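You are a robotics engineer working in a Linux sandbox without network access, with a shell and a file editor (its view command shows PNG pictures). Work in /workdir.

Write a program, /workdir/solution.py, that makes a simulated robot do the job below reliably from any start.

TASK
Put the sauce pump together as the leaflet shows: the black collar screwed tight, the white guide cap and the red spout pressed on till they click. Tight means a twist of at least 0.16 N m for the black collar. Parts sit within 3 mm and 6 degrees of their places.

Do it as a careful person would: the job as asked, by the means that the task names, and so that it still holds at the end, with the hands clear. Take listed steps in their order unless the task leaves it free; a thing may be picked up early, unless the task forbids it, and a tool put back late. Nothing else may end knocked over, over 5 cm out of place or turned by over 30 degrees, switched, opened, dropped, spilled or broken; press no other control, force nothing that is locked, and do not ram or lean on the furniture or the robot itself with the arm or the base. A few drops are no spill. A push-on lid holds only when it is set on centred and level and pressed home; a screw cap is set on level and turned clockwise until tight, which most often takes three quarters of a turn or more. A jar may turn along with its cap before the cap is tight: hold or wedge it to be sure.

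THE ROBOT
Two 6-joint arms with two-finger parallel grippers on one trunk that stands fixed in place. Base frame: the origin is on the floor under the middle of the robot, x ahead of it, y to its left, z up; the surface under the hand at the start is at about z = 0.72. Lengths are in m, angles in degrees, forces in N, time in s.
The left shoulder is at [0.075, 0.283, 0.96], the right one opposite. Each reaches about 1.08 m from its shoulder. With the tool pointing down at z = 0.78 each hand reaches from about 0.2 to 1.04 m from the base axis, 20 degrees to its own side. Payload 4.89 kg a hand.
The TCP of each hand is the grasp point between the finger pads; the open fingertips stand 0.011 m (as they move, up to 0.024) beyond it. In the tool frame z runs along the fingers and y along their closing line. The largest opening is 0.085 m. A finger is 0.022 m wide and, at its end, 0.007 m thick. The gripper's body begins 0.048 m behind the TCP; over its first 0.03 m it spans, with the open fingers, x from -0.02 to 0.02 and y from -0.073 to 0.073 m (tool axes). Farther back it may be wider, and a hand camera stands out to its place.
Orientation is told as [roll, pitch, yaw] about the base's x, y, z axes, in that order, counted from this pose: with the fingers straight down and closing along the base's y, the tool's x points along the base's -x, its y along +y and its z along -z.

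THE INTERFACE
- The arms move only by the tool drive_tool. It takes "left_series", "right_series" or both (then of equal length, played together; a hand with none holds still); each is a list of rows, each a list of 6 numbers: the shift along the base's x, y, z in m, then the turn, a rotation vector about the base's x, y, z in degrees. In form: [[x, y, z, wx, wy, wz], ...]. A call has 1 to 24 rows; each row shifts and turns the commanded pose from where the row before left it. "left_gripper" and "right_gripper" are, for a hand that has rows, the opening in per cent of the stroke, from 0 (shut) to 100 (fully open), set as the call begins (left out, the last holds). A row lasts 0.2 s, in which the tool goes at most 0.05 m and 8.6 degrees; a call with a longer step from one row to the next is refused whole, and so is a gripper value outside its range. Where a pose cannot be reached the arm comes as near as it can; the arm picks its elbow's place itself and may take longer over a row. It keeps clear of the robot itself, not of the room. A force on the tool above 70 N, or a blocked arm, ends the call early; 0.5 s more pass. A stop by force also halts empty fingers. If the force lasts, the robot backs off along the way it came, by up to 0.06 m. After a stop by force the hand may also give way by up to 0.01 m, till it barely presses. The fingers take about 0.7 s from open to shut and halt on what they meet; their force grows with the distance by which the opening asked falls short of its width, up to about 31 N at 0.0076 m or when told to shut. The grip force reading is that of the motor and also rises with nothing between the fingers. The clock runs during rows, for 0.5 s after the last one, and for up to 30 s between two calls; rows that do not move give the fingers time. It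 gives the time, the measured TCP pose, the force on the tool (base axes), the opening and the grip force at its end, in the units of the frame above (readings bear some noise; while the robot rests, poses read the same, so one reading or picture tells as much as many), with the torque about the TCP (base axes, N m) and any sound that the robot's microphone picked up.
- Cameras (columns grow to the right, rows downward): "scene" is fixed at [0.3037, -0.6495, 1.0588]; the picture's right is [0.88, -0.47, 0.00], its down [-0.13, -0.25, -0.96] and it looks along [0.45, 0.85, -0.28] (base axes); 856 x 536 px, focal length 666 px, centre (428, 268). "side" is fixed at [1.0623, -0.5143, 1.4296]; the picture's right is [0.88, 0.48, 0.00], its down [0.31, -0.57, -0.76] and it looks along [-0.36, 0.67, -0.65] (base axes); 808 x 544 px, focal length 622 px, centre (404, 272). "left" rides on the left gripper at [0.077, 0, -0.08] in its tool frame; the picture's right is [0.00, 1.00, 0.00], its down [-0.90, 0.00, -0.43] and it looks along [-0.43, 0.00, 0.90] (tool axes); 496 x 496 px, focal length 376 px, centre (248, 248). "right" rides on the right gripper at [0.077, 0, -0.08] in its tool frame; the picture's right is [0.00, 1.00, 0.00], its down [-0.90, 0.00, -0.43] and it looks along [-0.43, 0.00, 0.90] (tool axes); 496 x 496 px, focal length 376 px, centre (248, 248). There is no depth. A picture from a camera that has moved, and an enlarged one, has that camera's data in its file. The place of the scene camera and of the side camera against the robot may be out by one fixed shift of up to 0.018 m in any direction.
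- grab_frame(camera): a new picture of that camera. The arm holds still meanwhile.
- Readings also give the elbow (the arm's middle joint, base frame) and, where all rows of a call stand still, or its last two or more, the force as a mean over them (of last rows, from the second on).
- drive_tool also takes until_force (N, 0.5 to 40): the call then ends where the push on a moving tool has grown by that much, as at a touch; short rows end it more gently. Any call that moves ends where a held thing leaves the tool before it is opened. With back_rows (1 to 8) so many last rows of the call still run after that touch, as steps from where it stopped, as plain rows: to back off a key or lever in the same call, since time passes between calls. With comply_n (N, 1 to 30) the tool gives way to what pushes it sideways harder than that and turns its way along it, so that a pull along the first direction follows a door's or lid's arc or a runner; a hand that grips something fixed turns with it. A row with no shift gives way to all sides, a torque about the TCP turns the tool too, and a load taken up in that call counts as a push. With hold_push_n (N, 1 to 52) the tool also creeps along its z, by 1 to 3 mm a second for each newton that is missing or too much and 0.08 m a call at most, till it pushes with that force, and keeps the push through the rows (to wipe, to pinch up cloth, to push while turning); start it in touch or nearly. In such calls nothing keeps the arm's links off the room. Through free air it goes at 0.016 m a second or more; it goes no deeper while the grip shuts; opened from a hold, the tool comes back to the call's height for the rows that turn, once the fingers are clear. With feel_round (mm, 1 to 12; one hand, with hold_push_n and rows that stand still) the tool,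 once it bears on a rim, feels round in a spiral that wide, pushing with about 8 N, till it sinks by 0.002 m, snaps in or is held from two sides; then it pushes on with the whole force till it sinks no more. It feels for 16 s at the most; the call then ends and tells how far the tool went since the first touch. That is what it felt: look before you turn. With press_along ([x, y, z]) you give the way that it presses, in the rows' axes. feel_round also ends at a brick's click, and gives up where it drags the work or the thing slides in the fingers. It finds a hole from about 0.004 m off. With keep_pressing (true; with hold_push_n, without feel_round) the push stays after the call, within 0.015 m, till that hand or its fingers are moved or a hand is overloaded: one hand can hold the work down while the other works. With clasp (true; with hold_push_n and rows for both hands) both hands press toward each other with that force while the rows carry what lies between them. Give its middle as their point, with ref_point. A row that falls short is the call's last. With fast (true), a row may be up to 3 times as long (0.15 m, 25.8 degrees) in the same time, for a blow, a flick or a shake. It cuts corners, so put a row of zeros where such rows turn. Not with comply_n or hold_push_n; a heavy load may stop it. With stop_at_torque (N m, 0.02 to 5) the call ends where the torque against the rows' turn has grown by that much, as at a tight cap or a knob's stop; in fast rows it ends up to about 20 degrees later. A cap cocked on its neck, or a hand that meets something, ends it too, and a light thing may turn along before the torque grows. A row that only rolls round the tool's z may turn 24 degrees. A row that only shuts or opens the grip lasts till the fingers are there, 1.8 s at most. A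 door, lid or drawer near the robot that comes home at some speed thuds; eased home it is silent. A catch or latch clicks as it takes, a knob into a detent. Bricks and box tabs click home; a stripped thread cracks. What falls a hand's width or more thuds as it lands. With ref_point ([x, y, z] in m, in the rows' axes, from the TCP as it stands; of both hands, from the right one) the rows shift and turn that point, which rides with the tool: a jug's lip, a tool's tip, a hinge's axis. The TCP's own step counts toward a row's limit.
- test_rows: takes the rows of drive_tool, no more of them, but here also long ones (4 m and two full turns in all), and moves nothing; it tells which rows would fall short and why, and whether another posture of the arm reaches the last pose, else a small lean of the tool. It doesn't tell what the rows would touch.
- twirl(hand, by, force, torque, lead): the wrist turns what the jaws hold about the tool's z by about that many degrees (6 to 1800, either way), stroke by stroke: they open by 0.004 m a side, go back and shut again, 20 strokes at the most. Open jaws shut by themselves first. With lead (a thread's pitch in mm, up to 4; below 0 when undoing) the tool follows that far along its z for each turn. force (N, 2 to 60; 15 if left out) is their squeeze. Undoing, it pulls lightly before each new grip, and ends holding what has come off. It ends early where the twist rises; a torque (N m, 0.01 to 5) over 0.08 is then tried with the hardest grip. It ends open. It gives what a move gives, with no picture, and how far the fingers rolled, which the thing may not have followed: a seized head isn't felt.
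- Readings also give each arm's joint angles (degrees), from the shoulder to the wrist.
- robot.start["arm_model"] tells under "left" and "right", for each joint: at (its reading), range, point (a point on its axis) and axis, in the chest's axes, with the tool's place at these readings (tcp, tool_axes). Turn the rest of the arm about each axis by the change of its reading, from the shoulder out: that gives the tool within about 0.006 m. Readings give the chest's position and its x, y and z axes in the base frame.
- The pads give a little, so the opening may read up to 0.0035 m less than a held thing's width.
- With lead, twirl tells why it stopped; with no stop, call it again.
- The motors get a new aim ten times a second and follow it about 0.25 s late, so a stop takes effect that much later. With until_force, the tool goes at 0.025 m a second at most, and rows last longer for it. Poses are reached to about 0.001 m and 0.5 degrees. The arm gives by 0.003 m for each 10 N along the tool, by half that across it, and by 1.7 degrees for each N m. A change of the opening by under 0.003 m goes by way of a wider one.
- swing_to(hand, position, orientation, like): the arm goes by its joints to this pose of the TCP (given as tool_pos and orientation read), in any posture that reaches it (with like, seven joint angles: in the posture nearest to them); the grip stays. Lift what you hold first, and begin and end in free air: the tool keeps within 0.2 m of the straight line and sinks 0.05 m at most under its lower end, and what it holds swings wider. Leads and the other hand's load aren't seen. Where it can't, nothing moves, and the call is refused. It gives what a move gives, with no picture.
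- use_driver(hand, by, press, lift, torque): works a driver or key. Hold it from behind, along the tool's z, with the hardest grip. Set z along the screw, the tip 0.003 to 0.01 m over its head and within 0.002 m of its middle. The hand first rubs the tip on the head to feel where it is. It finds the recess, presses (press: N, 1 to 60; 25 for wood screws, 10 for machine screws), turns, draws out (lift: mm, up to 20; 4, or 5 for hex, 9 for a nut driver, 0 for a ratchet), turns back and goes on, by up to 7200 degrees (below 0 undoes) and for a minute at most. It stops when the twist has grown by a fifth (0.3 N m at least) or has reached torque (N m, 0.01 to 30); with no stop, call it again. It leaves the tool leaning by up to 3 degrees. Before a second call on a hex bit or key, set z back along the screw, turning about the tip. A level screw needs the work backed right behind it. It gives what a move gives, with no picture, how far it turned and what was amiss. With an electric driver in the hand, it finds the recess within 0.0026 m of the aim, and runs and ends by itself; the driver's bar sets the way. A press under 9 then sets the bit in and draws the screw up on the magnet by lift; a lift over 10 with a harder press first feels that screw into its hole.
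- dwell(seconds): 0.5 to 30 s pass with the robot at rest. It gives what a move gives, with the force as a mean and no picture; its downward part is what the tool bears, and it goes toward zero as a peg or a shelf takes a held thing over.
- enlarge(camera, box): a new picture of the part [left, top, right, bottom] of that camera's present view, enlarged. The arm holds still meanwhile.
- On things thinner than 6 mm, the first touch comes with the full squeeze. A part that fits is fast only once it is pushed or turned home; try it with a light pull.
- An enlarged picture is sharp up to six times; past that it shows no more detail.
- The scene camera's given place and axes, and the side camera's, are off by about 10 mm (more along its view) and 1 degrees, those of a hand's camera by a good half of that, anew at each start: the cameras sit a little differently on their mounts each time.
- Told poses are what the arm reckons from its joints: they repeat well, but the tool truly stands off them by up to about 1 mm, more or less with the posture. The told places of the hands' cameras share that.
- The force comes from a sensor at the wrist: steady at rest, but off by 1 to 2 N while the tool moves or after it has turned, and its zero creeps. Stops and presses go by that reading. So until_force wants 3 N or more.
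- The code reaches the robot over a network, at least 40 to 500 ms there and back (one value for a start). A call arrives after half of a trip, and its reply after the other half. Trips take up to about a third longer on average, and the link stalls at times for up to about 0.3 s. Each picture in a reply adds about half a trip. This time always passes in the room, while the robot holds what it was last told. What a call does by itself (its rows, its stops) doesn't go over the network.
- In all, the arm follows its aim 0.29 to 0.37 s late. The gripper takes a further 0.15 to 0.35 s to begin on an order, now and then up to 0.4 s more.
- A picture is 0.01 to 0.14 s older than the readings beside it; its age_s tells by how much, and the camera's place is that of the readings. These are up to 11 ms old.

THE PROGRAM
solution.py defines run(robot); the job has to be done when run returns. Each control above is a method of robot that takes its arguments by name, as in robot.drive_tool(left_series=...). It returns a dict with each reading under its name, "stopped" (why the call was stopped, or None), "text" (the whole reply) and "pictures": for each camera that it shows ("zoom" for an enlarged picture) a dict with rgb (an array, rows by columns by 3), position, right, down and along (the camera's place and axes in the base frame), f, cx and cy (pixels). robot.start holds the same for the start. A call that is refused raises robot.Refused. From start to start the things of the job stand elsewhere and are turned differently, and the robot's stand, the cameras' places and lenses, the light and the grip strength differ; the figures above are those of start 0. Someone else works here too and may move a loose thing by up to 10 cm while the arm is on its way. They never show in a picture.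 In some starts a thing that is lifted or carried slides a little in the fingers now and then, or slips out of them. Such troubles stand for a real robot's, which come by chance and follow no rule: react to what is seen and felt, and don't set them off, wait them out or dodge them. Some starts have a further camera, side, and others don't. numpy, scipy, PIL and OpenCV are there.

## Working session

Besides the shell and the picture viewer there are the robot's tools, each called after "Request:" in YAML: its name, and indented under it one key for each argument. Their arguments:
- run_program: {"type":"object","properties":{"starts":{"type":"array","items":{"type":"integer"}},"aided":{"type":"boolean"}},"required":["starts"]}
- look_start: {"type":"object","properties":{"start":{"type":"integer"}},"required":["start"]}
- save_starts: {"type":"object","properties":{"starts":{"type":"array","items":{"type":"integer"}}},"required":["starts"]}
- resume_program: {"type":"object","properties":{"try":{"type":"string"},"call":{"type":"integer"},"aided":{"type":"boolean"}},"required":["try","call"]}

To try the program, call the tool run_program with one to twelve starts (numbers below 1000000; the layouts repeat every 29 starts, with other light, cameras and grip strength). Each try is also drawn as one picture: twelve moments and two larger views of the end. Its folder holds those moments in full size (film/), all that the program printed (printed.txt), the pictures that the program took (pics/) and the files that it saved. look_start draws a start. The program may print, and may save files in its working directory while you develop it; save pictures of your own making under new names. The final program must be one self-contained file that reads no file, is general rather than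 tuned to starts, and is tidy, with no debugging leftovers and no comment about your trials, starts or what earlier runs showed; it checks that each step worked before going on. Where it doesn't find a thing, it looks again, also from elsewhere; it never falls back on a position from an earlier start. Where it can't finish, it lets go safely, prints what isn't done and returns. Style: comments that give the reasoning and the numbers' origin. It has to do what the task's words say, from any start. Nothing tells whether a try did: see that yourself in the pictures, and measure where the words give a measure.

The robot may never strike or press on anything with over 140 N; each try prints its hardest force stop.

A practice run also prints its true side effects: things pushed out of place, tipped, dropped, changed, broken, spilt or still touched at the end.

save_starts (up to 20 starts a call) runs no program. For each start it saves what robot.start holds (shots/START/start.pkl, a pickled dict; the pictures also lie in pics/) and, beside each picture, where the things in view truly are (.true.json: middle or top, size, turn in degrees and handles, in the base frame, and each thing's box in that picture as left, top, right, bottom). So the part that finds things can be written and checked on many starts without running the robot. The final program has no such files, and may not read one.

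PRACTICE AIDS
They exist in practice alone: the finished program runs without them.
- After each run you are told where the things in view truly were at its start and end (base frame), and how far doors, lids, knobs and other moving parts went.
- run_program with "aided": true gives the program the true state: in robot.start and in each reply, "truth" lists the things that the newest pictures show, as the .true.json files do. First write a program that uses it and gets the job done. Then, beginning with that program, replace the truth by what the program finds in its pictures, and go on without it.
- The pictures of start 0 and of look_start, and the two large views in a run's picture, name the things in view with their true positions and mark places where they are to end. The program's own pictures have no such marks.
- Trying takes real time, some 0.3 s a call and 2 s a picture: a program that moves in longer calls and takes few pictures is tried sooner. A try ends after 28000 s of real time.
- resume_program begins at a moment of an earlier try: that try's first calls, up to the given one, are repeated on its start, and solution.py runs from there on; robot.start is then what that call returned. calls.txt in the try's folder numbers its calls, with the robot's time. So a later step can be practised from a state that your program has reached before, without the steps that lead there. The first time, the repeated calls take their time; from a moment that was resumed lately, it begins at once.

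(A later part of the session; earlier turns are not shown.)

```bash
cd /workdir; cat src/f_plan.py src/g_scene.py
```

```text
# ---------------------------------------------------------------- planning

TRUNK = (Shape([Box((-0.3, -0.3, 0), (0.17, 0.3, 1.05))]), np.eye(4))
OVER_PARTS = TABLE + 0.15       # the tallest loose part, the barrel on a board, reaches 0.134
ROOM = 0.015                    # how far the arm keeps from things in passing
HOVER = 0.06                    # how far back from a part the hand stands to look at it
TURNS = np.arange(0, 360, 15)


def clearance(balls, things):
    """The least gap between each set of balls (... by n by 4) and the table or the things, (shape, pose) each."""
    centres, radii = balls[..., :3], balls[..., 3]
    gaps = centres[..., 2] - TABLE - radii
    for shape, pose in things:
        near = np.linalg.norm(centres - apply(pose, shape.middle), axis=-1) - radii < shape.extent + 0.03
        if near.any():
            gaps[near] = np.minimum(gaps[near], shape.distance(apply(inverse(pose), centres[near])) - radii[near])
    return gaps.min(-1)


def gap(shape, pose, other, other_pose):
    """The gap between two things, taken from the corners of each to the other."""
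    relative = inverse(pose) @ other_pose
    return min(shape.distance(apply(relative, other.corners)).min(),
               other.distance(apply(inverse(relative), shape.corners)).min())


def load_balls(name, held):
    """A held part as balls in the tool frame."""
    shape = SHAPES[name]
    step = max(0.006, shape.extent / 8)
    points = shape.middle + lattice(step, *np.ptp(shape.corners, axis=0) / 2)
    points = np.vstack([points[shape.distance(points) < step / 2], shape.corners])
    return np.c_[apply(held, points), np.zeros(len(points))]


def route(arm, goal, things, opening):
    """Poses from where the arm is to the goal: up, across by its joints, and down, clear of the things."""
    kinematics = arm.kinematics
    hand = hand_balls(max(opening, arm.opening), min(opening, arm.opening))
    if arm.load:
        hand = np.vstack([hand, load_balls(arm.load, arm.held)])

    def lowest(poses):
        balls = placed(poses, hand)
        return (balls[..., 2] - balls[..., 3]).min(-1)

    def gaps_along(stations):
        """The clearance every 12 mm of the way; none at all if the arm cannot go it."""
        poses = np.array(stations[:1] + [pose for a, b in zip(stations, stations[1:]) for pose in straight(a, b, 0.012)])
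        joints = kinematics.solve(poses)
        if kinematics.margin(joints[1:]).min() < 0 or np.abs(np.diff(joints, axis=0)).max() > 30:
            return np.array([0, -np.inf])
        return clearance(arm.balls(poses, np.nan_to_num(joints), hand), things)

    def raised(pose, level):
        """The end of the roomiest way up to this level: it slants near tall things and at the end of the reach."""
        rise, best = max(0.001, level - lowest(pose)), (np.inf, None)
        for slant, angle in [(0, 0)] + [(slant, angle) for slant in (0.2, 0.5, 1) for angle in range(0, 360, 45)]:
            if best[0] > slant / 5:
                end = shifted(pose, rise * (UP + slant * heading(angle)))
                gaps = gaps_along([pose, end])
                cost = slant / 5 + np.sum((np.maximum(ROOM - gaps[1:], 0) / ROOM) ** 2)
                if gaps.min() > min(gaps[0] - 0.0015, 0.003) and gaps[-1] > ROOM and cost < best[0]:
                    best = cost, end
        return best[1]

    gaps = gaps_along([arm.pose, goal])
    if np.linalg.norm(difference(arm.pose, goal)[:3]) < 0.15 and gaps.min() > min(gaps[0] - 0.002, gaps[-1] - 0.002, ROOM):
        return straight(arm.pose, goal)
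    for level in OVER_PARTS + np.arange(0, 0.3, 0.03):
        a, b = raised(arm.pose, level), raised(goal, level)
        if a is not None and b is not None:
            fine = kinematics.forward(np.linspace(*kinematics.solve([a, b]), 200))
            rows = np.array([difference(p, q) for p, q in zip(fine, fine[1:])])
            used = np.cumsum(np.maximum(np.linalg.norm(rows[:, :3], axis=1) / 0.04, np.linalg.norm(rows[:, 3:], axis=1) / 7.2))
            across = [a] + list(fine[1:-1][np.diff(np.floor(used)) > 0]) + [b]
            if lowest(fine).min() > OVER_PARTS - 0.01 and gaps_along(across).min() > ROOM:
                stations = [arm.pose] + across + [goal]
                return [pose for p, q in zip(stations, stations[1:]) for pose in straight(p, q)]
    raise NoWay(f"the {arm.hand} arm has no free way")


def holds(name, lying):
    """The ways to hold a part, best first: a cost, whether it serves for fitting, and the part's pose in the tool."""
    step, found = STEPS[name], []
    for height in step.grips:
        for lean in (0, -15, 15, -30, 30, -45, 45, -60, 60, -90, 90):
            for depth in (0.014, 0.01, 0.0075, 0.0055, 0.004) + (0.0025,) * (abs(lean) >= 30):
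                # A leaning hand reaches a low part only with the lower corner of its pads.
                aside = np.sign(lean) * (min(0, depth - 0.011) * (abs(lean) < 90) if lying else 1.5 * max(0, 0.0075 - depth))
                contact = frame(turn([0, 1, 0], lean) @ TOOL_DOWN, (aside, 0, fingertip(step.width) - depth))
                found.append((abs(lean) / 15 + 150 * (0.014 - depth), height == step.grips[0] and abs(lean) <= step.lean,
                              contact @ frame(origin=-UP * height)))
    return sorted(found, key=lambda hold: hold[0])


def spun(pose, degrees):
    """The pose turned about its own z by each of these angles."""
    return np.array([pose @ frame(turn(UP, angle)) for angle in degrees])


def rate(arm, tools, shifts, hand, things, reserve=1.0):
    """The cost of each tool pose, infinite if it cannot be had, and its joints.

    shifts (n by k by 3) lead from the poses to others on the way there, which have to be free too.
    The reserve is for what may yet turn out differently."""
    poses = np.repeat(tools[:, None], shifts.shape[1] + 1, 1)
    poses[:, 1:, :3, 3] += shifts
    joints = arm.kinematics.solve(poses).reshape(len(tools), -1, 6)
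    margin = arm.kinematics.margin(joints.reshape(-1, 6)).reshape(len(tools), -1).min(1)
    costs, able = np.full(len(tools), np.inf), margin > 3 * reserve
    if able.any():
        balls = arm.balls(poses[able].reshape(-1, 4, 4), joints[able].reshape(-1, 6), hand)
        gaps = clearance(balls, things).reshape(able.sum(), -1)
        # The fingertips may end just over the surface; on the way there, 6 mm all round is ample.
        crowding = 600 * np.maximum(0.006 - gaps[:, 1:].min(1), 0)
        costs[able] = np.where(gaps.min(1) > 0.0012 * reserve, crowding + np.maximum(20 - margin[able], 0) / 10, np.inf)
    return costs, np.nan_to_num(joints[:, 0])


def rate_picks(arm, name, tools, pose, spare, things):
    """Rates tool poses for gripping a part, coming along the fingers with them this much wider than it."""
    width = STEPS[name].width
    hand = hand_balls(width + spare, width)
    shifts = -tools[:, None, :3, 2] * np.array([0.004, 0.015, 0.035, HOVER, 0])[:, None]
    shifts[:, -1] = UP * 0.02
    costs, joints = rate(arm, tools, shifts, hand, things)
    # The pads must meet nothing on the part that is wider than the place where they grip it.
    pad = np.c_[lattice(0.0022, 0.011, 0, 0.018) + (0, width / 2 + 0.002, fingertip(width) - 0.018), np.zeros(187)]
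    if np.isfinite(costs).any():
        costs[clearance(placed(tools, np.vstack([hand, pad, pad * (1, -1, 1, 1)])), [(SHAPES[name], pose)]) < 0.0008] = np.inf
    return costs, joints


def rate_places(arm, name, tools, rise, things, reserve=1.0):
    """Rates tool poses for letting go of a part, coming straight down from this far above."""
    width = STEPS[name].width
    shifts = np.tile(np.outer([0.004, 0.02, rise / 2, rise], UP), (len(tools), 1, 1))
    return rate(arm, tools, shifts, hand_balls(width + 0.01, width), things, reserve)


def effort(a, b):
    """The cost of going from one set of joints to another."""
    return np.abs(a - b).max(-1) / 240


# ---------------------------------------------------------------- finding things

CELL = 0.004
CELLS = np.stack(np.meshgrid(np.arange(0.2, 1.3, CELL), np.arange(-0.55, 0.8, CELL), indexing="ij"), -1)


def coloured(name, *colours):
    return [(colour, solid) for colour, solid in zip(colours, SHAPES[name].solids) if colour]


# Which colour shows where on each thing, in the order of the search: large and gaudy things come
# first, and what has been found is left out of the pictures in which the rest is sought.
COLOURS = {
    "leaflet": coloured("leaflet", "print") + coloured("leaflet", "grey"),
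    "parts board": coloured("parts board", "green"),
    "lid board": coloured("lid board", "green"),
    "pot": [("grey", Box((-0.058, -0.058, 0.1), (0.058, 0.058, 0.105))),
            ("dark", Box((0.07, -0.07, 0.004), (0.146, 0.07, 0.008)))],
    "lid": coloured("lid", "grey"),
    "spout": coloured("spout", "red", None, "red"),
    "cup": coloured("cup", "red"),
    "ring": coloured("ring", "yellow"),
    "piston": coloured("piston", "blue", "grey") + coloured("piston", "blue"),
    "barrel": coloured("barrel", "pale"),
    "collar": coloured("collar", "dark"),
    "cap": coloured("cap", "pale"),
    "spring": coloured("spring", "grey"),
    "ball": coloured("ball", "grey"),
}


def paint(chart, points, value):
    """Fills the outline of these points, as seen from above, on a chart of the table."""
    cells = np.round((points[:, :2] - CELLS[0, 0]) / CELL).astype(np.int32)
    cv2.fillConvexPoly(chart, cv2.convexHull(np.ascontiguousarray(cells[:, ::-1])), value)


def height_map(things):
    """A chart of how high the things reach over the table."""
    tops = np.zeros(CELLS.shape[:2], np.float32)
    solids = [apply(pose, solid.corners()) for shape, pose in things for solid in shape.solids]
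    for corners in sorted(solids, key=lambda corners: corners[:, 2].max()):
        paint(tops, corners, float(corners[:, 2].max() - TABLE))
    return tops


def colour_maps(views):
    """For the views of one camera: how much each pixel has of each colour, from 0 to 255."""
    def ramp(x, none, full):
        return np.clip((x - none) / (full - none), 0, 1)

    logs = np.log(np.array([cv2.GaussianBlur(view.rgb, (0, 0), 0.8) for view in views], np.float32) + 8)
    logs[..., ::2] -= logs[..., 1:2]
    # The green of the boards takes out the camera's cast and gain. The limits lie midway between
    # the log ratios of red and of blue to green that the things have under neutral light.
    board_green = np.array([-0.35, 0, -0.16], np.float32)
    greens = logs[(logs[..., 0] < -0.2) & (logs[..., 2] < 0)]
    logs -= np.median(greens, 0) - board_green if len(greens) > 1000 else [0, np.median(logs[..., 1]), 0]
    maps = []
    for red, light, blue in np.moveaxis(logs, -1, 1):
        grey = ramp(np.hypot(red - 0.01, blue + 0.02), 0.2, 0.1)
        lines = cv2.blur(ramp(np.abs(cv2.Laplacian(light, -1)), 0.03, 0.1), (25, 25))
        shares = dict(print=ramp(lines, 0.02, 0.1) * cv2.blur(grey, (7, 7)), grey=grey, dark=grey * ramp(light, -0.15, -0.45), pale=grey * ramp(light, -0.45, -0.15),
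                      red=ramp(red, 0.35, 0.55), yellow=ramp(-blue, 0.45, 0.6) * ramp(red, 0.5, 0.4),
                      blue=ramp(blue - red, 0.35, 0.5), green=ramp(np.hypot(red + 0.35, blue + 0.16), 0.22, 0.12),
                      wood=ramp(np.hypot(red - 0.16, blue + 0.3), 0.17, 0.1))
        maps.append({colour: (255 * share).astype(np.uint8) for colour, share in shares.items()})
    return maps


def postures(name):
    """The ways in which a thing can rest on a level, each with the turns that make it look different."""
    if name not in STEPS:
        return [(frame(turn(UP, angle)), np.arange(0, 180, 5)) for angle in (0, 180)]
    lying = [(resting(name, np.mean(LYING[name])), np.arange(0, 360, 10))] if name in LYING else []
    return [(np.eye(4), np.arange(0, STEPS[name].period or 1, 10))] + lying


def freedom_of(name):
    """How far off a first estimate of a loose part may be. It may lean on a board's edge."""
    tilt = 0 if name == "ball" else 9
    return [0.01, 0.01, 0.004, tilt, tilt, 5 if STEPS[name].period else 0]


def template(name, pose):
    """Points in a thing, which should show its colours, and beside it, which should not: (colour, weight, points)."""
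    shape, random, found = SHAPES[name], np.random.default_rng(0), []
    for colour, solid in COLOURS[name]:
        corners = solid.corners()
        cloud = random.uniform(corners.min(0), corners.max(0), (20000, 3))
        inside = apply(pose, cloud[solid.distance(cloud) < 0.001][:3000])
        beside = inside + random.uniform(-1, 1, inside.shape) * [1, 1, 0] * (0.012 + shape.extent / 10)
        beside = beside[~shape.hides(apply(inverse(pose), beside - UP), apply(inverse(pose), pose[:3, 3] + 99 * UP), 0.003)]
        found += [(colour, sign / len(COLOURS[name]), points) for sign, points in ((1, inside), (-1.5 if name == "ball" else -1, beside))]
    return found


class Search:
    """Finds things in views from above: their colours suggest places, their edges decide between them."""

    LAYER = 0.006

    def __init__(self, cameras):
        self.views = [view for views in cameras for view in views]
        self.colours = [maps for views in cameras if views for maps in colour_maps(views)]
        self.free = [np.full(view.rgb.shape[:2], 255, np.uint8) for view in self.views]
        self.known, self.charts = [], {}
        for view, free in zip(self.views, self.free):
            for shape, pose in view.blockers:
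                self.cover(view, free, shape, pose, 14)
        # The table is the outline of the largest stretch of wood and boards.
        top = ndimage.binary_opening(self.chart("wood", 0) + self.chart("green", 0) > 45, iterations=2)
        labels = ndimage.label(ndimage.binary_dilation(top, iterations=4))[0] * top
        self.table = np.zeros(top.shape, np.uint8)
        if top.any():
            paint(self.table, CELLS[labels == np.argmax(np.bincount(labels[top]))], 1)

    @staticmethod
    def cover(view, free, shape, pose, border):
        for solid in shape.solids:
            hull = cv2.convexHull(np.clip(view.project(apply(pose, solid.corners())), -1e4, 1e4).astype(np.int32))
            cv2.fillConvexPoly(free, hull, 0)
            cv2.polylines(free, [hull], True, 0, border)

    def know(self, things):
        """Leaves these things out of the search from now on; only on the boards can others stand."""
        for shape, pose in things[len(self.known):]:
            if shape not in (SHAPES["parts board"], SHAPES["lid board"]):
                self.charts = {}
                for view, free in zip(self.views, self.free):
                    self.cover(view, free, shape, pose, 4)
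        self.known = things

    def share(self, colour, sample):
        """The share of the views that see a colour at some places; sample(view, image) looks those up."""
        seen, free = (sum(sample(view, image).astype(np.float32) for view, image in zip(self.views, images))
                      for images in ([maps[colour] & free for maps, free in zip(self.colours, self.free)], self.free))
        return seen / (free + 80)       # a place that hardly any view sees counts for little

    def chart(self, colour, layer):
        """That share in per cent, for each cell at this height over the table."""
        def from_above(view, image):
            lens = np.array([[view.f, 0, view.centre[0] - 0.5], [0, view.f, view.centre[1] - 0.5], [0, 0, 1]])
            return cv2.warpPerspective(image, lens @ inverse(view.pose)[:3] @ plane, CELLS.shape[1::-1],
                                       flags=cv2.INTER_NEAREST | cv2.WARP_INVERSE_MAP)

        if (colour, layer) not in self.charts:
            plane = np.array([[0, CELL, CELLS[0, 0, 0]], [CELL, 0, CELLS[0, 0, 1]],
                              [0, 0, TABLE + layer * self.LAYER], [0, 0, 1]])
            self.charts[colour, layer] = (100 * self.share(colour, from_above)).astype(np.int16)
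        return self.charts[colour, layer]

    def room(self, leaflet):
        """The wall behind the leaflet and the smoker at the table's left end: a shape and its pose each."""
        points = CELLS[self.table > 0]
        along = cv2.minAreaRect(points.astype(np.float32))[2]
        back = turn(UP, along + 90 * round((bearing(leaflet[:3, 1]) - along) / 90))
        way = max((points @ back[:2, 0]).max(), (apply(leaflet, SHAPES["leaflet"].corners) @ back[:, 0]).max())
        corner = back @ np.r_[(points @ back[:2, :2]).min(0), 0]
        return [(Shape([Box((way, -2, 0), (way + 1, 2, 3))]), frame(back)), (SMOKER, frame(back, corner))]

    def votes(self, patches, pose):
        """For each cell, how well the colours suit a template that is shifted there from this pose."""
        score = np.zeros(CELLS.shape[:2], np.float32)
        for colour, weight, points in patches:
            total, points = np.zeros(score.shape, np.int16), points[:int(70 * abs(weight))]
            for i, j, layer in np.round(apply(pose, points) / [CELL, CELL, self.LAYER]).astype(int):
                chart = self.chart(colour, layer)[max(i, 0):i if i < 0 else None, max(j, 0):j if j < 0 else None]
                total[max(-i, 0):max(-i, 0) + chart.shape[0], max(-j, 0):max(-j, 0) + chart.shape[1]] += chart
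            score += total * np.float32(weight / len(points) / 100)
        return score

    def suggest(self, name, posture, turns, count):
        """The poses in this posture that the colours speak for most, and how much."""
        shape, patches, scores, poses = SHAPES[name], template(name, posture), [], []
        tops = height_map([(thing, pose) for thing, pose in self.known if thing.middle[2] < 0.02])
        for angle in turns:
            turned = frame(turn(UP, angle), UP * 0.004 * (name in STEPS))      # on the table or on a board
            score = self.votes(patches, turned) * self.table * (name in STEPS or tops == 0)
            for _ in range(count if len(turns) == 1 else 2):
                i, j = np.unravel_index(np.argmax(score), score.shape)
                scores.append(float(score[i, j]))
                level = (min(tops[i, j], 0.012) - 0.004) * (name in STEPS)
                poses.append(shifted(turned @ posture, np.r_[CELLS[i, j], TABLE + level]))
                cv2.circle(score, (int(j), int(i)), int(shape.extent / CELL), 0, -1)
        marks = shape.middle + np.array([UP, [name not in STEPS or STEPS[name].period == 360, 0, 0]]) * shape.extent / 2
        places = np.array([apply(pose, marks).ravel() for pose in poses])
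        return [(scores[k], poses[k]) for k in best_apart(scores, places, shape.extent, count)]

    def suits(self, name, pose):
        """From 0 to 1: how well the colours suit a thing at this pose."""
        return sum(weight * self.share(colour, lambda view, image: look_up(image, view.project(points))).mean()
                   for colour, weight, points in template(name, pose))

    def find(self, name, earlier, doubts):
        """The pose that a thing most likely has, or None. Each doubt is a place where a close look failed."""
        shape, fits = SHAPES[name], []
        freedom = freedom_of(name) if name in STEPS else [0.02, 0.02, 0, 0, 0, 5]

        def fit(pose):
            worth = [view.sees(apply(pose, shape.corners), self.known).mean() * view.scale(pose[:3, 3]) for view in self.views]
            views = [self.views[k] for k in np.argsort(worth)[-6:] if worth[k]]
            for found, share in fit_widely(shape, pose, views, freedom, 0.006 + shape.extent / 10, self.known, 2):
                colour = self.suits(name, found)
                doubt = sum(np.linalg.norm(apply(found, shape.middle) - place) < 0.02 for place in doubts)
                if share > 0.28 and colour > 0.12:
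                    fits.append((share + colour - 0.2 * doubt, found))

        if earlier is not None:
            fit(earlier)
            # No wrong fit of a part scores over 0.9, and none of a large thing over 1.2.
            if fits and max(score for score, _ in fits) > (1.0 if name in STEPS else 1.25):
                return max(fits, key=lambda found: found[0])[1]
        count = 10 if name == "ball" else 4 if name in STEPS else 2     # any grey speck may be the ball
        hints = [hint for posture, turns in postures(name) for hint in self.suggest(name, posture, turns, count)]
        for score, pose in hints:
            if name == "ball" or score > max(score for score, _ in hints) - 0.2 - 0.1 * len(doubts):
                fit(pose)
        if fits and name not in STEPS:      # a large thing may lie farther from its hint than one fit reaches
            fit(max(fits, key=lambda found: found[0])[1])
        return max(fits, key=lambda found: found[0])[1] if fits else None
```

```bash
cd /workdir; sed -n 1,340p src/h_job.py
```

```text
# ---------------------------------------------------------------- the job

LOOK = 0.055        # a part is halted this far over its mate, so that the camera sees both
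STAGING = 3.0       # the cost of setting a part down on the way, to grip it anew
# A right fit has half or more of its edges borne out, a wrong one a third at most. The spring shows only
# where a coil touches its outline, the black collar has little contrast, and the pot's rim is much like the lid's.
SURE = {name: 0.4 for name in SHAPES} | {"spring": 0.25, "collar": 0.33, "lid": 0.55}
CLEAR = 0.6         # a fit that is poorer than this may be only half right
# Where a part that has caught is tried next, in mm along and across the camera's view, which tells depth least well.
PECKS = [(-1, 0), (1, 0), (0, 0.8), (0, -0.8), (-2.2, 0), (2.2, 0), (0, 2), (0, -2)]
PARK = {"left": (0.42, 0.42, 1.1), "right": (0.42, -0.42, 1.1)}
# Places, leans and rolls from which the hand cameras see the whole table, each spot from several sides.
OUTLOOKS = {
    "left": [((0.52, 0.36, 1.12), -10, 35), ((0.66, 0.16, 1.1), 0, 15), ((0.8, 0.42, 1.1), -5, 0),
             ((0.94, 0.46, 1.08), 35, -150), ((0.92, 0.16, 1.08), 35, 150)],
    "right": [((0.4, 0.0, 1.12), -15, -40), ((0.5, -0.22, 1.1), -10, -25), ((0.78, -0.18, 1.1), 0, -15),
              ((0.7, -0.08, 1.1), 15, 150)],
}
# Until the things are found, anything up to the leaflet's height may stand anywhere.
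UNKNOWN = (Shape([Box((0.3, -1, 0), (2, 1, TABLE + 0.27))]), np.eye(4))


class Plan(NamedTuple):
    cost: float
    arm: Arm
    tool: np.ndarray
    opening: float
    direct: bool        # whether the part can be fitted from this grip


def level_freedom(name, pose):
    """How far off the pose of a thing may be whose height and tilt are known; the arm itself errs by 1 mm."""
    upward = np.abs(pose[2, :3])
    return np.r_[0.003 - 0.002 * upward, 2 * upward * (1, 1, name not in STEPS or STEPS[name].period > 0)]


def back_off(tool, way):
    return tool @ frame(origin=(0, 0, -way))


class Job:
    def __init__(self, robot):
        self.robot = robot
        self.arms = [Arm(robot, "left"), Arm(robot, "right")]
        self.poses = {}         # where each thing is, but for the one in a hand
        self.doubts = {name: [] for name in SHAPES}     # places at which a close look did not show it
        self.mishaps = {name: [] for name in STEPS}     # tool poses at which it could not be gripped
        self.lookouts = {}      # for each part offered to the pump: the arm, and a pose to look at it from
        self.fast = set()       # parts that have clicked or been screwed, and must not be pulled at
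        self.fitted = []
        self.origins = {}       # where each part was last picked up from the table
        self.table = None
        self.level = TABLE      # of the pot's foot, as the hand that is fitting a part sees it
        self.fixtures = [TRUNK, UNKNOWN]
        self.surveys = 0
        self.dragged = False

    # -------- moving about

    def things(self, *without):
        return [(SHAPES[name], pose) for name, pose in self.poses.items() if name not in without]

    def other(self, arm):
        return self.arms[arm is self.arms[0]]

    def obstacles(self, arm, *without):
        """What an arm has to keep clear of while the other one is parked."""
        other = self.other(arm)
        return self.things(*without) + self.fixtures + [(other.body(other.facing(PARK[other.hand])), np.eye(4))]

    def go(self, arm, goal, opening=None):
        other = self.other(arm)
        things = self.things() + self.fixtures + [(other.body(other.pose), np.eye(4))]
        arm.follow(route(arm, goal, things, arm.opening if opening is None else opening), opening=opening)
        if np.linalg.norm(difference(arm.pose, goal)[:3]) > 0.005:
            raise Trouble(f"the {arm.hand} hand fell short of its goal")

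    @staticmethod
    def is_parked(arm):
        return np.linalg.norm(arm.pose[:3, 3] - PARK[arm.hand]) < 0.01

    def park(self, arm):
        if not self.is_parked(arm):
            self.go(arm, arm.facing(PARK[arm.hand]))

    def travel(self, arm, goal, opening=None):
        self.park(self.other(arm))
        self.go(arm, goal, opening)

    # -------- finding and measuring

    def calibrate(self):
        for arm in self.arms:
            arm.calibrate()
            for outlook in OUTLOOKS[arm.hand]:      # the pads may need another background to show well
                if arm.mount_share < 0.8:
                    self.travel(arm, arm.facing(*outlook), 0.085)
                    arm.calibrate()

    def survey(self):
        """Looks over the table, each time from somewhat other places, and finds all things anew."""
        aside = 0.04 * heading(137 * self.surveys) * (self.surveys > 0)
        self.surveys += 1
        cameras = []
        for arm in sorted(self.arms, key=self.is_parked):
            cameras.append([])
            for position, lean, roll in OUTLOOKS[arm.hand]:
                try:
                    self.travel(arm, arm.facing(position + aside, lean, roll), None if arm.load else 0.085)
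                    cameras[-1].append(arm.look())
                except NoWay:
                    continue
        search, earlier, self.poses = Search(cameras), self.poses, {}
        self.table = search.table
        # A part that was lost comes last, so that nothing else is taken for it.
        for name in sorted(COLOURS, key=lambda name: name not in earlier and name in self.origins):
            if name not in {*self.fitted, *self.fast, *(arm.load for arm in self.arms)}:
                pose = search.find(name, earlier.get(name), self.doubts[name])
                if pose is None and name not in STEPS:
                    pose = earlier.get(name)
                if pose is not None:
                    self.poses[name] = pose
                if pose is not None and name == "pot":
                    self.move_pump(pose)
                search.know(self.things())
        if "leaflet" in self.poses:
            self.fixtures = [TRUNK, *search.room(self.poses["leaflet"])]

    def move_pump(self, pot):
        """Sets the pot's pose, upright on the table. What is fitted goes along with it."""
        self.poses["pot"] = frame(turn(UP, bearing(pot[:3, 0])), np.r_[pot[:2, 3], self.level])
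        for name in {*self.fitted, *self.fast}:
            self.poses[name] = self.place(name, STEPS[name].home)

    def fit(self, name, pose, views, freedom, span):
        """The pose near this one that the views bear out best, and how well."""
        shape = SHAPES[name]
        others = self.things(name) + [(SHAPES[arm.load], arm.pose @ arm.held) for arm in self.arms if arm.load not in (None, name)]
        fits = fit_widely(shape, pose, views, freedom, span, others)
        # Of fits that are about as good, the one that is nearer to what was expected is the likelier.
        ways = np.linalg.norm([apply(found, shape.middle) - apply(pose, shape.middle) for found, _ in fits], axis=1)
        return fits[np.argmax([share for _, share in fits] - np.minimum(0.3 * (ways / span) ** 2, 0.1))]

    def measure(self, name, pose, views, freedom, span):
        found, share = self.fit(name, pose, views, freedom, span)
        if share < SURE[name]:
            raise Unseen(f"the {name} is not where it was expected")
        return found

    def look_at(self, arm, name, pose, freedom, span):
        """The pose of a thing as an enlarged picture shows it."""
        return self.measure(name, pose, [arm.look(apply(pose, SHAPES[name].corners), span + 0.006)], freedom, span)

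    def close_looks(self, name, views):
        """Arms and tool poses for a close look at a part, best first: unhindered, and unlike the views so far."""
        middle, way = apply(self.poses[name], SHAPES[name].middle), 0.17 + SHAPES[name].extent
        marks, looks = apply(self.poses[name], SHAPES[name].corners[::5]) + 0.002 * UP, []
        for arm in self.arms:
            # The part is to show near the middle of the picture, a little over the fingers.
            tools = np.array([arm.facing(middle, lean, roll) @ frame(origin=-apply(MOUNT, (0, -0.1 * way, way)))
                              for lean in range(-15, 61, 15) for roll in range(0, 360, 30)])
            costs, joints = rate(arm, tools, np.tile(-0.02 * UP, (len(tools), 1, 1)), hand_balls(0.085), self.obstacles(arm))
            costs += effort(arm.joints, joints) + 0.3 * (arm.hand == "right") + 2 * (bool(views) and self.is_parked(arm))
            for cost, tool in zip(costs[np.isfinite(costs)], tools[np.isfinite(costs)]):
                eye = apply(tool, MOUNT[:3, 3])
                hidden = np.any([shape.hides(apply(inverse(at), marks), apply(inverse(at), eye)) for shape, at in self.things(name)], 0)
                apart = min([angle_between(eye - middle, view.eye - middle) for view in views] + [30])
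                looks.append((cost + 5 * hidden.mean() + abs(angle_between(eye - middle, UP) - 28) / 20 - apart / 8, arm, tool))
        return [look[1:] for look in sorted(looks, key=lambda look: look[0])]

    def inspect(self, name):
        """Measures a loose part from close by and from two sides, which tells its height and its tilt."""
        pose, views = self.poses[name], []
        for _ in range(2):
            for arm, tool in self.close_looks(name, views)[:5]:
                try:
                    self.travel(arm, tool, 0.085)
                    views.append(arm.look(apply(pose, SHAPES[name].corners), 0.016))
                    break
                except NoWay:
                    continue
        try:
            pose = self.measure(name, pose, views, freedom_of(name), 0.01)
        except Unseen:
            self.doubts[name].append(apply(pose, SHAPES[name].middle))
            raise
        flat = self.flat(name, pose)
        self.poses[name] = pose if flat is None else self.fit(name, flat, views, level_freedom(name, flat), 0.003)[0]

    def flat(self, name, pose):
        """A part that nearly stands or lies flat on the table or a board does so exactly: that pose, or None."""
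        shape = SHAPES[name]
        tilt = min((0, *LYING.get(name, ())), key=lambda tilt: abs(tilt - angle_between(pose[:3, 2], UP)))
        middle, height = apply(pose, shape.middle), apply(resting(name, tilt), shape.middle)[2]
        axes = turn(UP, bearing(pose[:3, 2 * bool(tilt)])) @ turn([0, 1, 0], tilt)
        levels = level_under(apply(pose, shape.corners), self.things())
        level = levels[np.argmin(np.abs(levels + height - middle[2]))]
        leaning = np.degrees(PLATE / np.ptp(shape.corners[:, 2 * bool(tilt)]))      # as it would on a board's edge
        limit = min(0.6 * leaning, 6) if np.ptp(levels) else 7
        if angle_between(pose[:3, 2], axes[:, 2]) < limit and abs(middle[2] - level - height) < 0.006:
            return frame(axes, np.r_[middle[:2], level + height] - axes @ shape.middle)
        return None

    def measure_load(self, arm):
        """Measures the held part; tells whether it has slid or swung in the fingers."""
        name, before = arm.load, arm.pose @ arm.held
        freedom = np.array([0.003, 0.003, 0.003, *[4 * (name != "ball")] * 2, 3 * bool(STEPS[name].period)])
        pose, share = before, SURE[name]
        for times, span in ((1, 0.007), (3, 0.018)):
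            if share < CLEAR:
                views = [arm.look(apply(before, SHAPES[name].corners), span + 0.006)]
                pose, share = max((pose, share), self.fit(name, before, views, times * freedom, span), key=lambda fit: fit[1])
        if pose is before:
            raise Unseen(f"the {name} does not show in the fingers")
        arm.held = inverse(arm.pose) @ pose
        return np.linalg.norm(pose[:3, 3] - before[:3, 3]) > 0.003 or angle_between(pose[:3, 2], before[:3, 2]) > 3

    def measure_pump(self, arm):
        """Measures the pump in the very posture for fitting the held part, so that the arm's own error
        drops out. Returns how far the rod's tip leans aside, if the part goes over it."""
        step = STEPS[arm.load]
        pose, mouth = self.poses[step.mate], self.place(arm.load, step.entry)[:3, 3]
        around = np.vstack([apply(pose, SHAPES[step.mate].corners), mouth])
        views = [arm.look(np.clip(around, mouth - 0.08, mouth + 0.08), 0.012)]
        freedom = level_freedom(step.mate, pose)
        try:
            found = self.measure(step.mate, pose, views, freedom, 0.005)
        except Unseen:      # the pot turns a little as the collar is tightened
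            found = self.measure(step.mate, pose, views, freedom * (3, 3, 1, 1, 1, 3), 0.012)
        self.level = np.clip(self.level + found[2, 3] - pose[2, 3], TABLE - 0.004, TABLE + 0.004)
        self.move_pump(found @ inverse(pose) @ self.poses["pot"])
        if step.entry != ROD_TIP:
            return np.zeros(3)
        piston = self.poses["piston"]       # its short head lets the rod lean
        found = self.measure("piston", piston, views, [0.0005, 0.0005, 0, 3, 3, 0], 0.004)
        return apply(found, UP * 0.08) - apply(piston, UP * 0.08)

    # -------- choosing grips and places

    def place(self, name, height=None):
        """The pose of a part at this height over its place; by default where the hand lets go of it."""
        step = STEPS[name]
        return self.poses["pot"] @ frame(origin=(step.across, 0, step.home + step.drop if height is None else height))

    def spots(self, name, pose, tilt=0):
        """Poses to set a part down in: on level places with room around them, well within the left arm's reach."""
        tops = height_map(self.things(name))
        radius = np.ptp(SHAPES[name].corners[:, 2 if tilt else 1]) / 2
        size = int(2 * (radius + 0.012) / CELL) + 1
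        level = ndimage.maximum_filter(tops, size) == ndimage.minimum_filter(tops, size)
        room = ndimage.distance_transform_edt(tops < 0.009) * CELL - radius
        fit = level & (room > 0.025) & (ndimage.distance_transform_edt(self.table) * CELL > radius + 0.07)
        places = np.c_[CELLS[fit], TABLE + tops[fit]]
        reach = np.linalg.norm((places - self.arms[0].kinematics.base)[:, :2], axis=1)
        away = np.linalg.norm((places - pose[:3, 3])[:, :2], axis=1)
        way = away + np.linalg.norm(places - self.poses["pot"][:3, 3], axis=1)
        scores = np.minimum(room[fit], 0.1) - np.maximum(np.abs(reach - 0.62) - 0.15, 0) - 0.03 * way
        scores -= 0.05 * (away < 0.1) * bool(tilt)      # where it lay, it could not be stood up
        return [shifted(resting(name, tilt), places[k]) for k in best_apart(scores, places, 0.08, 6)]

    def plan(self, name, staging=STAGING, without=()):
        """The cheapest way to pick a part up so that it can be fitted, or else be set down, upright if that can be."""
        step, pose = STEPS[name], self.poses[name]
        spins = TURNS + (0 if step.period else bearing(pose[2, :3]))        # the first has the fingers close level
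        alike = (TURNS[:, None] - TURNS) % (step.period or 15) == 0
        spots, lying, best = self.spots(name, pose), pose[2, 2] < 0.7, None
        aims = {"fit": 0, "stand": staging, **({"lay": staging + 8} if lying and name in LYING else {})}
        choices = [(cost + extra, aim, held, arm) for cost, fits, held in holds(name, lying) for aim, extra in aims.items()
                   if fits or aim != "fit" for arm in self.arms]
        things = {arm: self.obstacles(arm, name, *without) for arm in self.arms}
        for cost, aim, held, arm in sorted(choices, key=lambda choice: choice[0]):
            if best and cost >= best.cost - 0.5:
                break
            tools = spun(pose, spins) @ inverse(held)
            narrow, joints = rate_picks(arm, name, tools, pose, 0.008, things[arm])
            if not np.isfinite(narrow).any():
                continue
            wide = rate_picks(arm, name, tools, pose, 0.016, things[arm])[0]
            total = cost + np.minimum(wide, narrow + 1.5) + effort(arm.joints, joints)
            for mishap in self.mishaps[name]:       # a difference of 1 between the matrices is a turn of 41 degrees
                total += 4 * (np.linalg.norm(tools - mishap, axis=(1, 2)) < 1)
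            for target in {"fit": [self.place(name)], "stand": spots, "lay": []}[aim]:
                rise = step.entry - step.home - step.drop + LOOK if aim == "fit" else HOVER
                places, ends = rate_places(arm, name, spun(target, spins) @ inverse(held), rise, things[arm])
                onward = np.where(alike | (aim != "fit"), places + effort(joints[:, None], ends), np.inf).min(1)
                if np.isfinite(total + onward).any():
                    break
            total += 0 if aim == "lay" else onward
            k = np.argmin(total)
            if total[k] < (best.cost if best else np.inf):
                best = Plan(total[k], arm, tools[k], step.width + (0.016 if wide[k] < narrow[k] + 1.5 else 0.008), aim == "fit")
        return best

    def choose_place(self, arm, targets, period, rise):
        """Of these poses for the held part, turned about the vertical by any multiple of the period, the handiest."""
        things = self.obstacles(arm)
        for target in targets:
            poses = np.array([frame(turn(UP, angle) @ target[:3, :3], target[:3, 3]) for angle in range(0, 360, period)])
            costs, joints = rate_places(arm, arm.load, poses @ inverse(arm.held), rise, things, reserve=0.2)
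            if rise == HOVER:       # on the table, the part itself needs room too
                costs[clearance(placed(poses, load_balls(arm.load, np.eye(4))) + (0, 0, 0.007, 0), things) < 0] = np.inf
            # A lying part is stood up most easily if its top points to the left shoulder.
            costs -= 4 * poses[:, :3, 2] @ unit((self.arms[0].kinematics.base - target[:3, 3]) * (1, 1, 0))
            if np.isfinite(costs).any():
                return poses[np.argmin(costs + effort(arm.joints, joints))]
        raise NoWay(f"the {arm.hand} hand cannot put the {arm.load} down")

    # -------- handling

    def make_room(self, name):
        """Sets aside a loose part that keeps the hands from this one."""
        def distance(other):
            return np.linalg.norm(self.poses[other][:3, 3] - self.poses[name][:3, 3])

        for other in sorted(set(STEPS) & set(self.poses) - {name, *self.fitted}, key=distance):
            if distance(other) < 0.2 and self.plan(name, without=[other]):
                self.inspect(other)
                plan = self.plan(other, staging=0)
                if plan:
                    self.pick(other, plan)
                    return self.set_down(plan.arm)
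        self.doubts[name].append(apply(self.poses[name], SHAPES[name].middle))
        raise Trouble(f"no hand can get at the {name}")

    def pick(self, name, plan):
        arm, width = plan.arm, STEPS[name].width
        held = inverse(plan.tool) @ self.poses[name]
        self.mishaps[name].append(plan.tool)        # unless it goes well
        self.travel(arm, back_off(plan.tool, HOVER), plan.opening)
        # A last look from here takes out the arm's own error, and tells if the part has been moved meanwhile.
        before = self.poses[name]
        try:
            self.poses[name] = self.look_at(arm, name, before, level_freedom(name, before), 0.005)
        except Unseen:
            if arm.preview(arm.pose).sees(apply(before, SHAPES[name].corners), self.things(name)).mean() > 0.4:
                raise
        tool = self.poses[name] @ inverse(held)
        arm.move(back_off(tool, 0.045))
```

```bash
cd /workdir; sed -n 340,700p src/h_job.py
```

```text
        arm.move(back_off(tool, 0.045))
        if arm.touch(tool):
            arm.move(back_off(arm.pose, HOVER))
            raise Trouble(f"the fingers met something on their way to the {name}")
        arm.open_to(width - 0.008)      # 7.6 mm short of the width gives the full squeeze
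        if abs(arm.opening - width) > 0.004:
            arm.open_to(plan.opening)
            arm.move(back_off(arm.pose, HOVER))
            raise Trouble(f"the fingers missed the {name}")
        pose = self.poses.pop(name)
        arm.load, arm.held = name, inverse(arm.pose) @ pose
        on_axis = apply(arm.held, UP * apply(inverse(arm.held), (0, 0, 0.01))[2])
        arm.held[1, 3] -= on_axis[1]    # the fingers centre what they close on
        self.doubts[name], self.mishaps[name] = [], []
        arm.lift(0.02, 0.007)
        if np.linalg.norm((pose - self.place(name))[:2, 3]) < 0.03:     # it is taken off the pump
            arm.lift(max(STEPS[name].entry - self.height(pose), 0))
        else:
            self.origins[name] = pose

    def let_go(self, arm):
        name = arm.load
        self.poses[name] = arm.pose @ arm.held
        arm.release(STEPS[name].width + 0.01)
        arm.lift(HOVER)

    def set_down(self, arm):
        """Sets the held part down where there is room: upright if that can be, else lying, else as it was found."""
        name, now = arm.load, arm.pose @ arm.held
        targets = self.spots(name, now)
        if name in LYING and now[2, 2] < 0.7:
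            roll = frame(turn(UP, -bearing(arm.held[2, :3])))       # the side that faces the hand comes up
            targets += [spot @ roll for spot in self.spots(name, now, LYING[name][0])]
        pose = self.choose_place(arm, targets + [self.origins.get(name, now)], 5, HOVER)
        self.travel(arm, shifted(pose, UP * 0.03) @ inverse(arm.held))
        try:
            self.measure_load(arm)
        except Unseen:
            pass        # the touch will tell when it is down
        if not arm.touch(shifted(pose, UP * 0.006) @ inverse(arm.held)):
            arm.touch(shifted(pose, -UP * 0.012) @ inverse(arm.held), 3.5, 0.0015)
        self.let_go(arm)

    def fetch(self, name):
        """Gets a part into a hand in a grip that serves for fitting it; returns that arm."""
        for moves in range(4):
            self.unload()
            if name not in self.poses:
                raise Trouble(f"the {name} is nowhere to be seen")
            self.inspect(name)
            plan = self.plan(name, STAGING * (1 + 3 * moves))
            if not plan:
                self.make_room(name)
                continue
            self.pick(name, plan)
            if plan.direct:
                return plan.arm
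        raise Trouble(f"the {name} cannot be held the right way")

    def hindrances(self):
        """For how many parts the pot stands badly: too far for a hand to come from straight above, or in their way."""
        collar = self.place("collar", STEPS["collar"].entry + LOOK + 0.03)[:3, 3]
        count = int(all(arm.kinematics.margin(arm.kinematics.solve(arm.facing(collar)))[0] < 6 for arm in self.arms))
        for name in STEPS:
            if name in self.poses and np.linalg.norm(self.poses[name][:3, 3] - self.poses["pot"][:3, 3]) < 0.22:
                others = [other for other in STEPS if other != name]
                count += not self.plan(name, 0, others) and bool(self.plan(name, 0, others + ["pot"]))
        return count

    def draw_pot_near(self):
        """If the pot stands badly, draws it by one of its walls a little way to where it stands better."""
        pot, arm, least, best = self.poses["pot"], self.arms[0], self.hindrances(), None
        inward = bearing(arm.kinematics.base - pot[:3, 3])
        things = self.things("pot")

        def gaps(shift):
            return np.array([gap(SHAPES["pot"], shifted(pot, shift), *thing) for thing in things])

        # Less than 5 cm, so that it is still in its place.
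        for shift in [way * heading(inward + angle) for way in (0.042, 0.028) for angle in (0, 25, -25, 50, -50, 80, -80)]:
            if least and all(np.all(gaps(shift * share) >= np.minimum(gaps(0), 0.004)) for share in (0.25, 0.5, 0.75, 1)):
                self.poses["pot"] = shifted(pot, shift)
                count = self.hindrances()
                if count < least:
                    least, best = count, shift
        self.poses["pot"] = pot
        if best is None:
            return
        tools = np.array([pot @ frame(turn(UP, side)) @ frame(origin=(along, 0.0585, 0.108))
                          @ frame(turn([0, 1, 0], lean) @ turn(UP, flip) @ TOOL_DOWN)
                          for side in range(0, 360, 90) for along in (0, -0.02, 0.02) for lean in (0, -15, 15) for flip in (0, 180)])
        ways = np.tile([0.02 * UP, HOVER * UP, best, best + HOVER * UP], (len(tools), 1, 1))
        costs, joints = rate(arm, tools, ways, hand_balls(0.025, 0.003), self.obstacles(arm, "pot"))
        # A pull through the pot's middle does not turn it.
        costs += effort(arm.joints, joints) + 50 * np.abs(np.cross(tools[:, :3, 3] - pot[:3, 3], unit(best))[:, 2])
        if np.isfinite(costs).any():
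            self.drag(arm, tools[np.argmin(costs)], best)

    def drag(self, arm, tool, shift):
        wall = inverse(self.poses["pot"]) @ tool
        self.travel(arm, shifted(tool, UP * 0.1), 0.025)
        self.measure_pot(arm, 0.005)
        tool = self.poses["pot"] @ wall
        arm.move(shifted(tool, UP * 0.03))
        if not arm.touch(tool):
            arm.open_to(0)
            self.dragged = arm.opening > 0.0015     # the wall is 3 mm thick
        if self.dragged:
            arm.move(shifted(tool, shift), 0.004)
            arm.open_to(0.025)
            self.move_pump(arm.pose @ inverse(wall))
        arm.lift(0.1)
        if not self.dragged:
            raise Trouble("the fingers missed the pot's wall")
        self.measure_pot(arm, 0.012)

    def measure_pot(self, arm, span):
        pot = self.poses["pot"]
        self.move_pump(self.look_at(arm, "pot", pot, level_freedom("pot", pot) * span / 0.005, span))

    # -------- fitting

    def height(self, pose):
        return pose[2, 3] - self.poses["pot"][2, 3]

    def overlook(self, arm, tool):
        """The nearest pose to this one at which the held part hides little of its mate."""
        mate, back = STEPS[arm.load].mate, bearing(-tool[:3, 0])
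        tools = np.array([tool] + [shifted(tool, way * heading(back + angle)) for way in (0.015, 0.03, 0.05, 0.08)
                                   for angle in (0, 45, -45, 90, -90, 135, -135, 180)])
        hand = np.vstack([hand_balls(arm.opening), load_balls(arm.load, arm.held)])
        able = np.isfinite(rate(arm, tools, np.tile(-0.01 * UP, (len(tools), 1, 1)), hand, self.obstacles(arm), 0.2)[0])
        seen = able * [len(arm.preview(tool).outline(SHAPES[mate], self.poses[mate], 2, self.things(mate))[0]) for tool in tools]
        return tools[np.argmax(seen >= 0.7 * seen.max())]

    def lower(self, arm, tool, depth):
        """Lowers the held part along tool(height); tells whether it has got to this depth."""
        name, step = arm.load, STEPS[arm.load]
        heights, end = [min(self.height(arm.pose @ arm.held), step.entry + LOOK)], depth - 0.004 * (not step.drop)
        while heights[-1] > end:
            # A stop takes effect 0.33 s late: at 1 mm a row that adds 5 N, which no part minds.
            ticklish = any(abs(heights[-1] - spot) < 0.009 for spot in (step.entry, step.entry - 0.015, depth))
            heights.append(max(heights[-1] - (0.001 if ticklish else 0.004), end))
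        touched = arm.follow([tool(height) for height in heights], until_force=6)
        if name in CLICKING and "snap" not in arm.heard and self.height(arm.pose @ arm.held) < depth + 0.007:
            arm.touch(shifted(arm.aim, -UP * 0.012), 12, 0.001)     # from 22 N on, the fingers would slide
        if name in CLICKING and "snap" in arm.heard:
            return True
        if not touched or self.height(arm.pose @ arm.held) > depth + 0.003:
            self.measure_load(arm)
        return self.height(arm.pose @ arm.held) < depth + (0.0015 if name in CLICKING else 0.003)

    def insert(self, arm):
        """Lines the held part up with the pump, lowers it into its place and lets go."""
        name, step = arm.load, STEPS[arm.load]
        depth = THREAD_START if name == "collar" else step.home + step.drop

        def tool(height):
            share = np.clip((height - step.entry + 0.04) / 0.025, 0, 1)     # a part on the rod draws it upright
            return shifted(self.place(name, height) @ spin, aside + share * lean) @ inverse(arm.held)

        aside = lean = np.zeros(3)
        for _ in range(3):
            pose = self.choose_place(arm, [self.place(name, depth)], step.period or 5, step.entry - depth + LOOK)
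            spin = frame((inverse(self.place(name)) @ pose)[:3, :3])
            self.lookouts[name] = arm, inverse(self.poses["pot"]) @ shifted(tool(depth), UP * HOVER)
            self.travel(arm, self.overlook(arm, tool(step.entry + LOOK)))
            if not self.measure_load(arm):
                break
        lean = self.measure_pump(arm)
        arm.move(tool(step.entry + LOOK))
        along = unit(arm.pose[:3, 0] * (1, 1, 0))
        pecks = [(x * along + y * np.cross(UP, along)) / 1000 for x, y in PECKS]
        for _ in range(14):
            arm.heard = ""
            if self.lower(arm, tool, depth):
                break
            push = arm.force
            arm.lift(0.006, 0.003)
            push = (push - arm.force) * (1, 1, 0)
            # A chamfer pushes the part toward the hole; at rest the readings scatter by about 0.4 N.
            guided = np.linalg.norm(push) > 1.2 and np.linalg.norm(aside) < 0.0035
            aside = aside + 0.001 * unit(push) if guided else pecks.pop(0) if pecks else np.zeros(3)
        else:
            raise Trouble(f"the {name} does not go on")
        if name in CLICKING + ("collar",):
            self.fast.add(name)
        self.let_go(arm)

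    def clasp_collar(self, arm, height):
        """Sets the open hand upright around the collar, whose foot is at this height."""
        width = STEPS["collar"].width
        axes = align(arm.aim[:3, 2], -UP) @ arm.aim[:3, :3]
        if arm.touch(frame(axes, self.place("collar", height + fingertip(width))[:3, 3]), opening=width + 0.013):
            raise Trouble("the fingers met something on their way to the collar")

    def screw(self):
        """Turns the collar until the twist has been reached twice running, each time with a new grip."""
        arm, rolled, stops = self.go_to_lookout("collar"), 0, 0
        start = self.height(self.poses["collar"])
        while stops < 2:
            if rolled > 2.5 * THREAD_TURN:
                raise Trouble("the collar does not get tight")
            # The hand creeps up while it twirls, so it is set back every two strokes.
            self.clasp_collar(arm, max(start - rolled / 360 * THREAD_PITCH / 1000, STEPS["collar"].home))
            turned, tight = arm.twirl(60 if stops else 310)
            rolled, stops = rolled + max(turned, 30), (stops + 1) * tight
        arm.lift(HOVER)

    def aim_spout(self):
        """Turns the spout, which is on but has swung aside, toward the cup."""
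        arm, width = self.go_to_lookout("spout"), STEPS["spout"].width
        axis = self.place("spout")
        back = axis @ frame(turn(UP, -bearing((inverse(axis) @ self.poses["spout"])[:3, 0]))) @ inverse(axis)
        tool = shifted(self.poses["pot"] @ self.lookouts["spout"][1], -UP * (HOVER - 0.001))
        arm.move(shifted(inverse(back) @ tool, UP * 0.045))
        if arm.touch(inverse(back) @ tool):
            raise Trouble("the fingers met something on their way to the spout")
        arm.open_to(width - 0.008)
        arm.move(tool, stop_at_torque=0.2)
        arm.release(width + 0.01)
        arm.lift(HOVER)

    def go_to_lookout(self, name):
        arm, tool = self.lookouts[name]
        tool = self.poses["pot"] @ tool
        if STEPS[name].drop:        # the camera has to look straight down the barrel
            eye = self.place(name, STEPS[name].entry + 0.15)
            tools = spun(eye, TURNS) @ frame(TOOL_DOWN) @ frame(origin=-arm.mount[:3, 3])
            costs, joints = rate(arm, tools, np.tile(-0.01 * UP, (len(tools), 1, 1)), hand_balls(arm.opening), self.obstacles(arm))
            tool = tools[np.argmin(costs + effort(arm.joints, joints))]
        if np.linalg.norm(difference(arm.pose, tool)[:3]) > 0.015:
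            self.travel(arm, tool, max(arm.opening, STEPS[name].width + 0.01))
        return arm

    def check(self, name):
        """Looks whether a part that has been let go sits in its place."""
        arm, step = self.go_to_lookout(name), STEPS[name]
        home = self.place(name, step.home)
        around = apply(home, SHAPES[name].corners)
        around[:, 2] = np.maximum(around[:, 2], around[:, 2].max() - 0.05)
        views = [arm.look(around, 0.012)]
        if name in SUNK:
            shape, bar = SUNK[name]
            return max(share for _, share in fit_widely(shape, home, views, [0.002, 0.002, 0, 0, 0, 0], 0.004, ())) > bar
        freedom = np.array([0.002, 0.002, 0.003, 2, 2, 3 * bool(step.period)])
        pose, share = self.fit(name, home, views, freedom, 0.008)
        if share < CLEAR:       # it may have stuck a little higher up, and crooked
            stuck, better = self.fit(name, shifted(home, UP * 0.008), views, 3 * freedom, 0.012)
            if better > max(share, SURE[name]) + 0.1:
                pose, share = stuck, better
        if share < (0.67 if name == "cup" else SURE[name]):     # the empty seat matches the cup by 0.58
            return False
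        self.poses[name] = pose
        miss = difference(home, self.poses[name])
        return np.linalg.norm(miss[:2]) < 0.003 and -0.005 < miss[2] < 0.003 and np.linalg.norm(miss[3:]) < 4

    def fit_part(self, name):
        # After trouble, a part that was being offered to the pump may have dropped into its place.
        offered = name in self.lookouts and not any(arm.load for arm in self.arms)
        if name not in self.fast and not (offered and self.check(name)):
            self.insert(self.fetch(name))
        if name == "collar":
            self.screw()
        if not self.check(name):
            if name == "spout" and name in self.fast and angle_between(self.poses[name][:3, 0], self.place(name)[:3, 0]) > 3:
                self.aim_spout()
            raise Trouble(f"the {name} does not sit right")
        self.fitted.append(name)
        self.level = TABLE
        self.move_pump(self.poses["pot"])

    # -------- the whole

    def withdraw(self):
        """Takes the hands straight up out of whatever they were at."""
        for arm in self.arms:
            way = [pose for pose in straight(arm.aim, shifted(arm.aim, UP * (TABLE + 0.28 - arm.aim[2, 3])), 0.015)
                   if pose[2, 3] > arm.aim[2, 3] and arm.kinematics.margin(arm.kinematics.solve(pose))[0] > 0]
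            if way and not arm.load:
                arm.open_to(arm.opening + 0.008)
            arm.follow(way)

    def unload(self):
        for arm in self.arms:
            if arm.load:
                self.set_down(arm)

    def persist(self, what, action, *arguments):
        """Does a step; after trouble, looks over the table and tries again. Tells whether it got done."""
        for attempt in range(6):
            try:
                if attempt:
                    self.withdraw()
                    with contextlib.suppress(NoWay):        # a survey may yet show room for the part
                        self.unload()
                    self.survey()
                action(*arguments)
                return True
            except Trouble as trouble:
                print(f"{what}: {trouble}")
        return False

    def prepare(self):
        if not self.surveys:
            self.calibrate()
            self.survey()
        if "pot" not in self.poses:
            raise Trouble("the pot is nowhere to be seen")
        if not self.dragged:
            self.draw_pot_near()

    def leave(self):
        self.unload()
        for arm in sorted(self.arms, key=lambda arm: arm.pose[2, 3]):
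            self.park(arm)

    def work(self):
        if self.persist("looking round", self.prepare):
            for name in STEPS:
                if name not in self.fitted and not self.persist(name, self.fit_part, name):
                    break
        self.persist("leaving", self.leave)
        missing = [name for name in STEPS if name not in self.fitted]
        print("Not fitted: " + ", ".join(missing) if missing else "The pump is put together.")


def run(robot):
    Job(robot).work()
```

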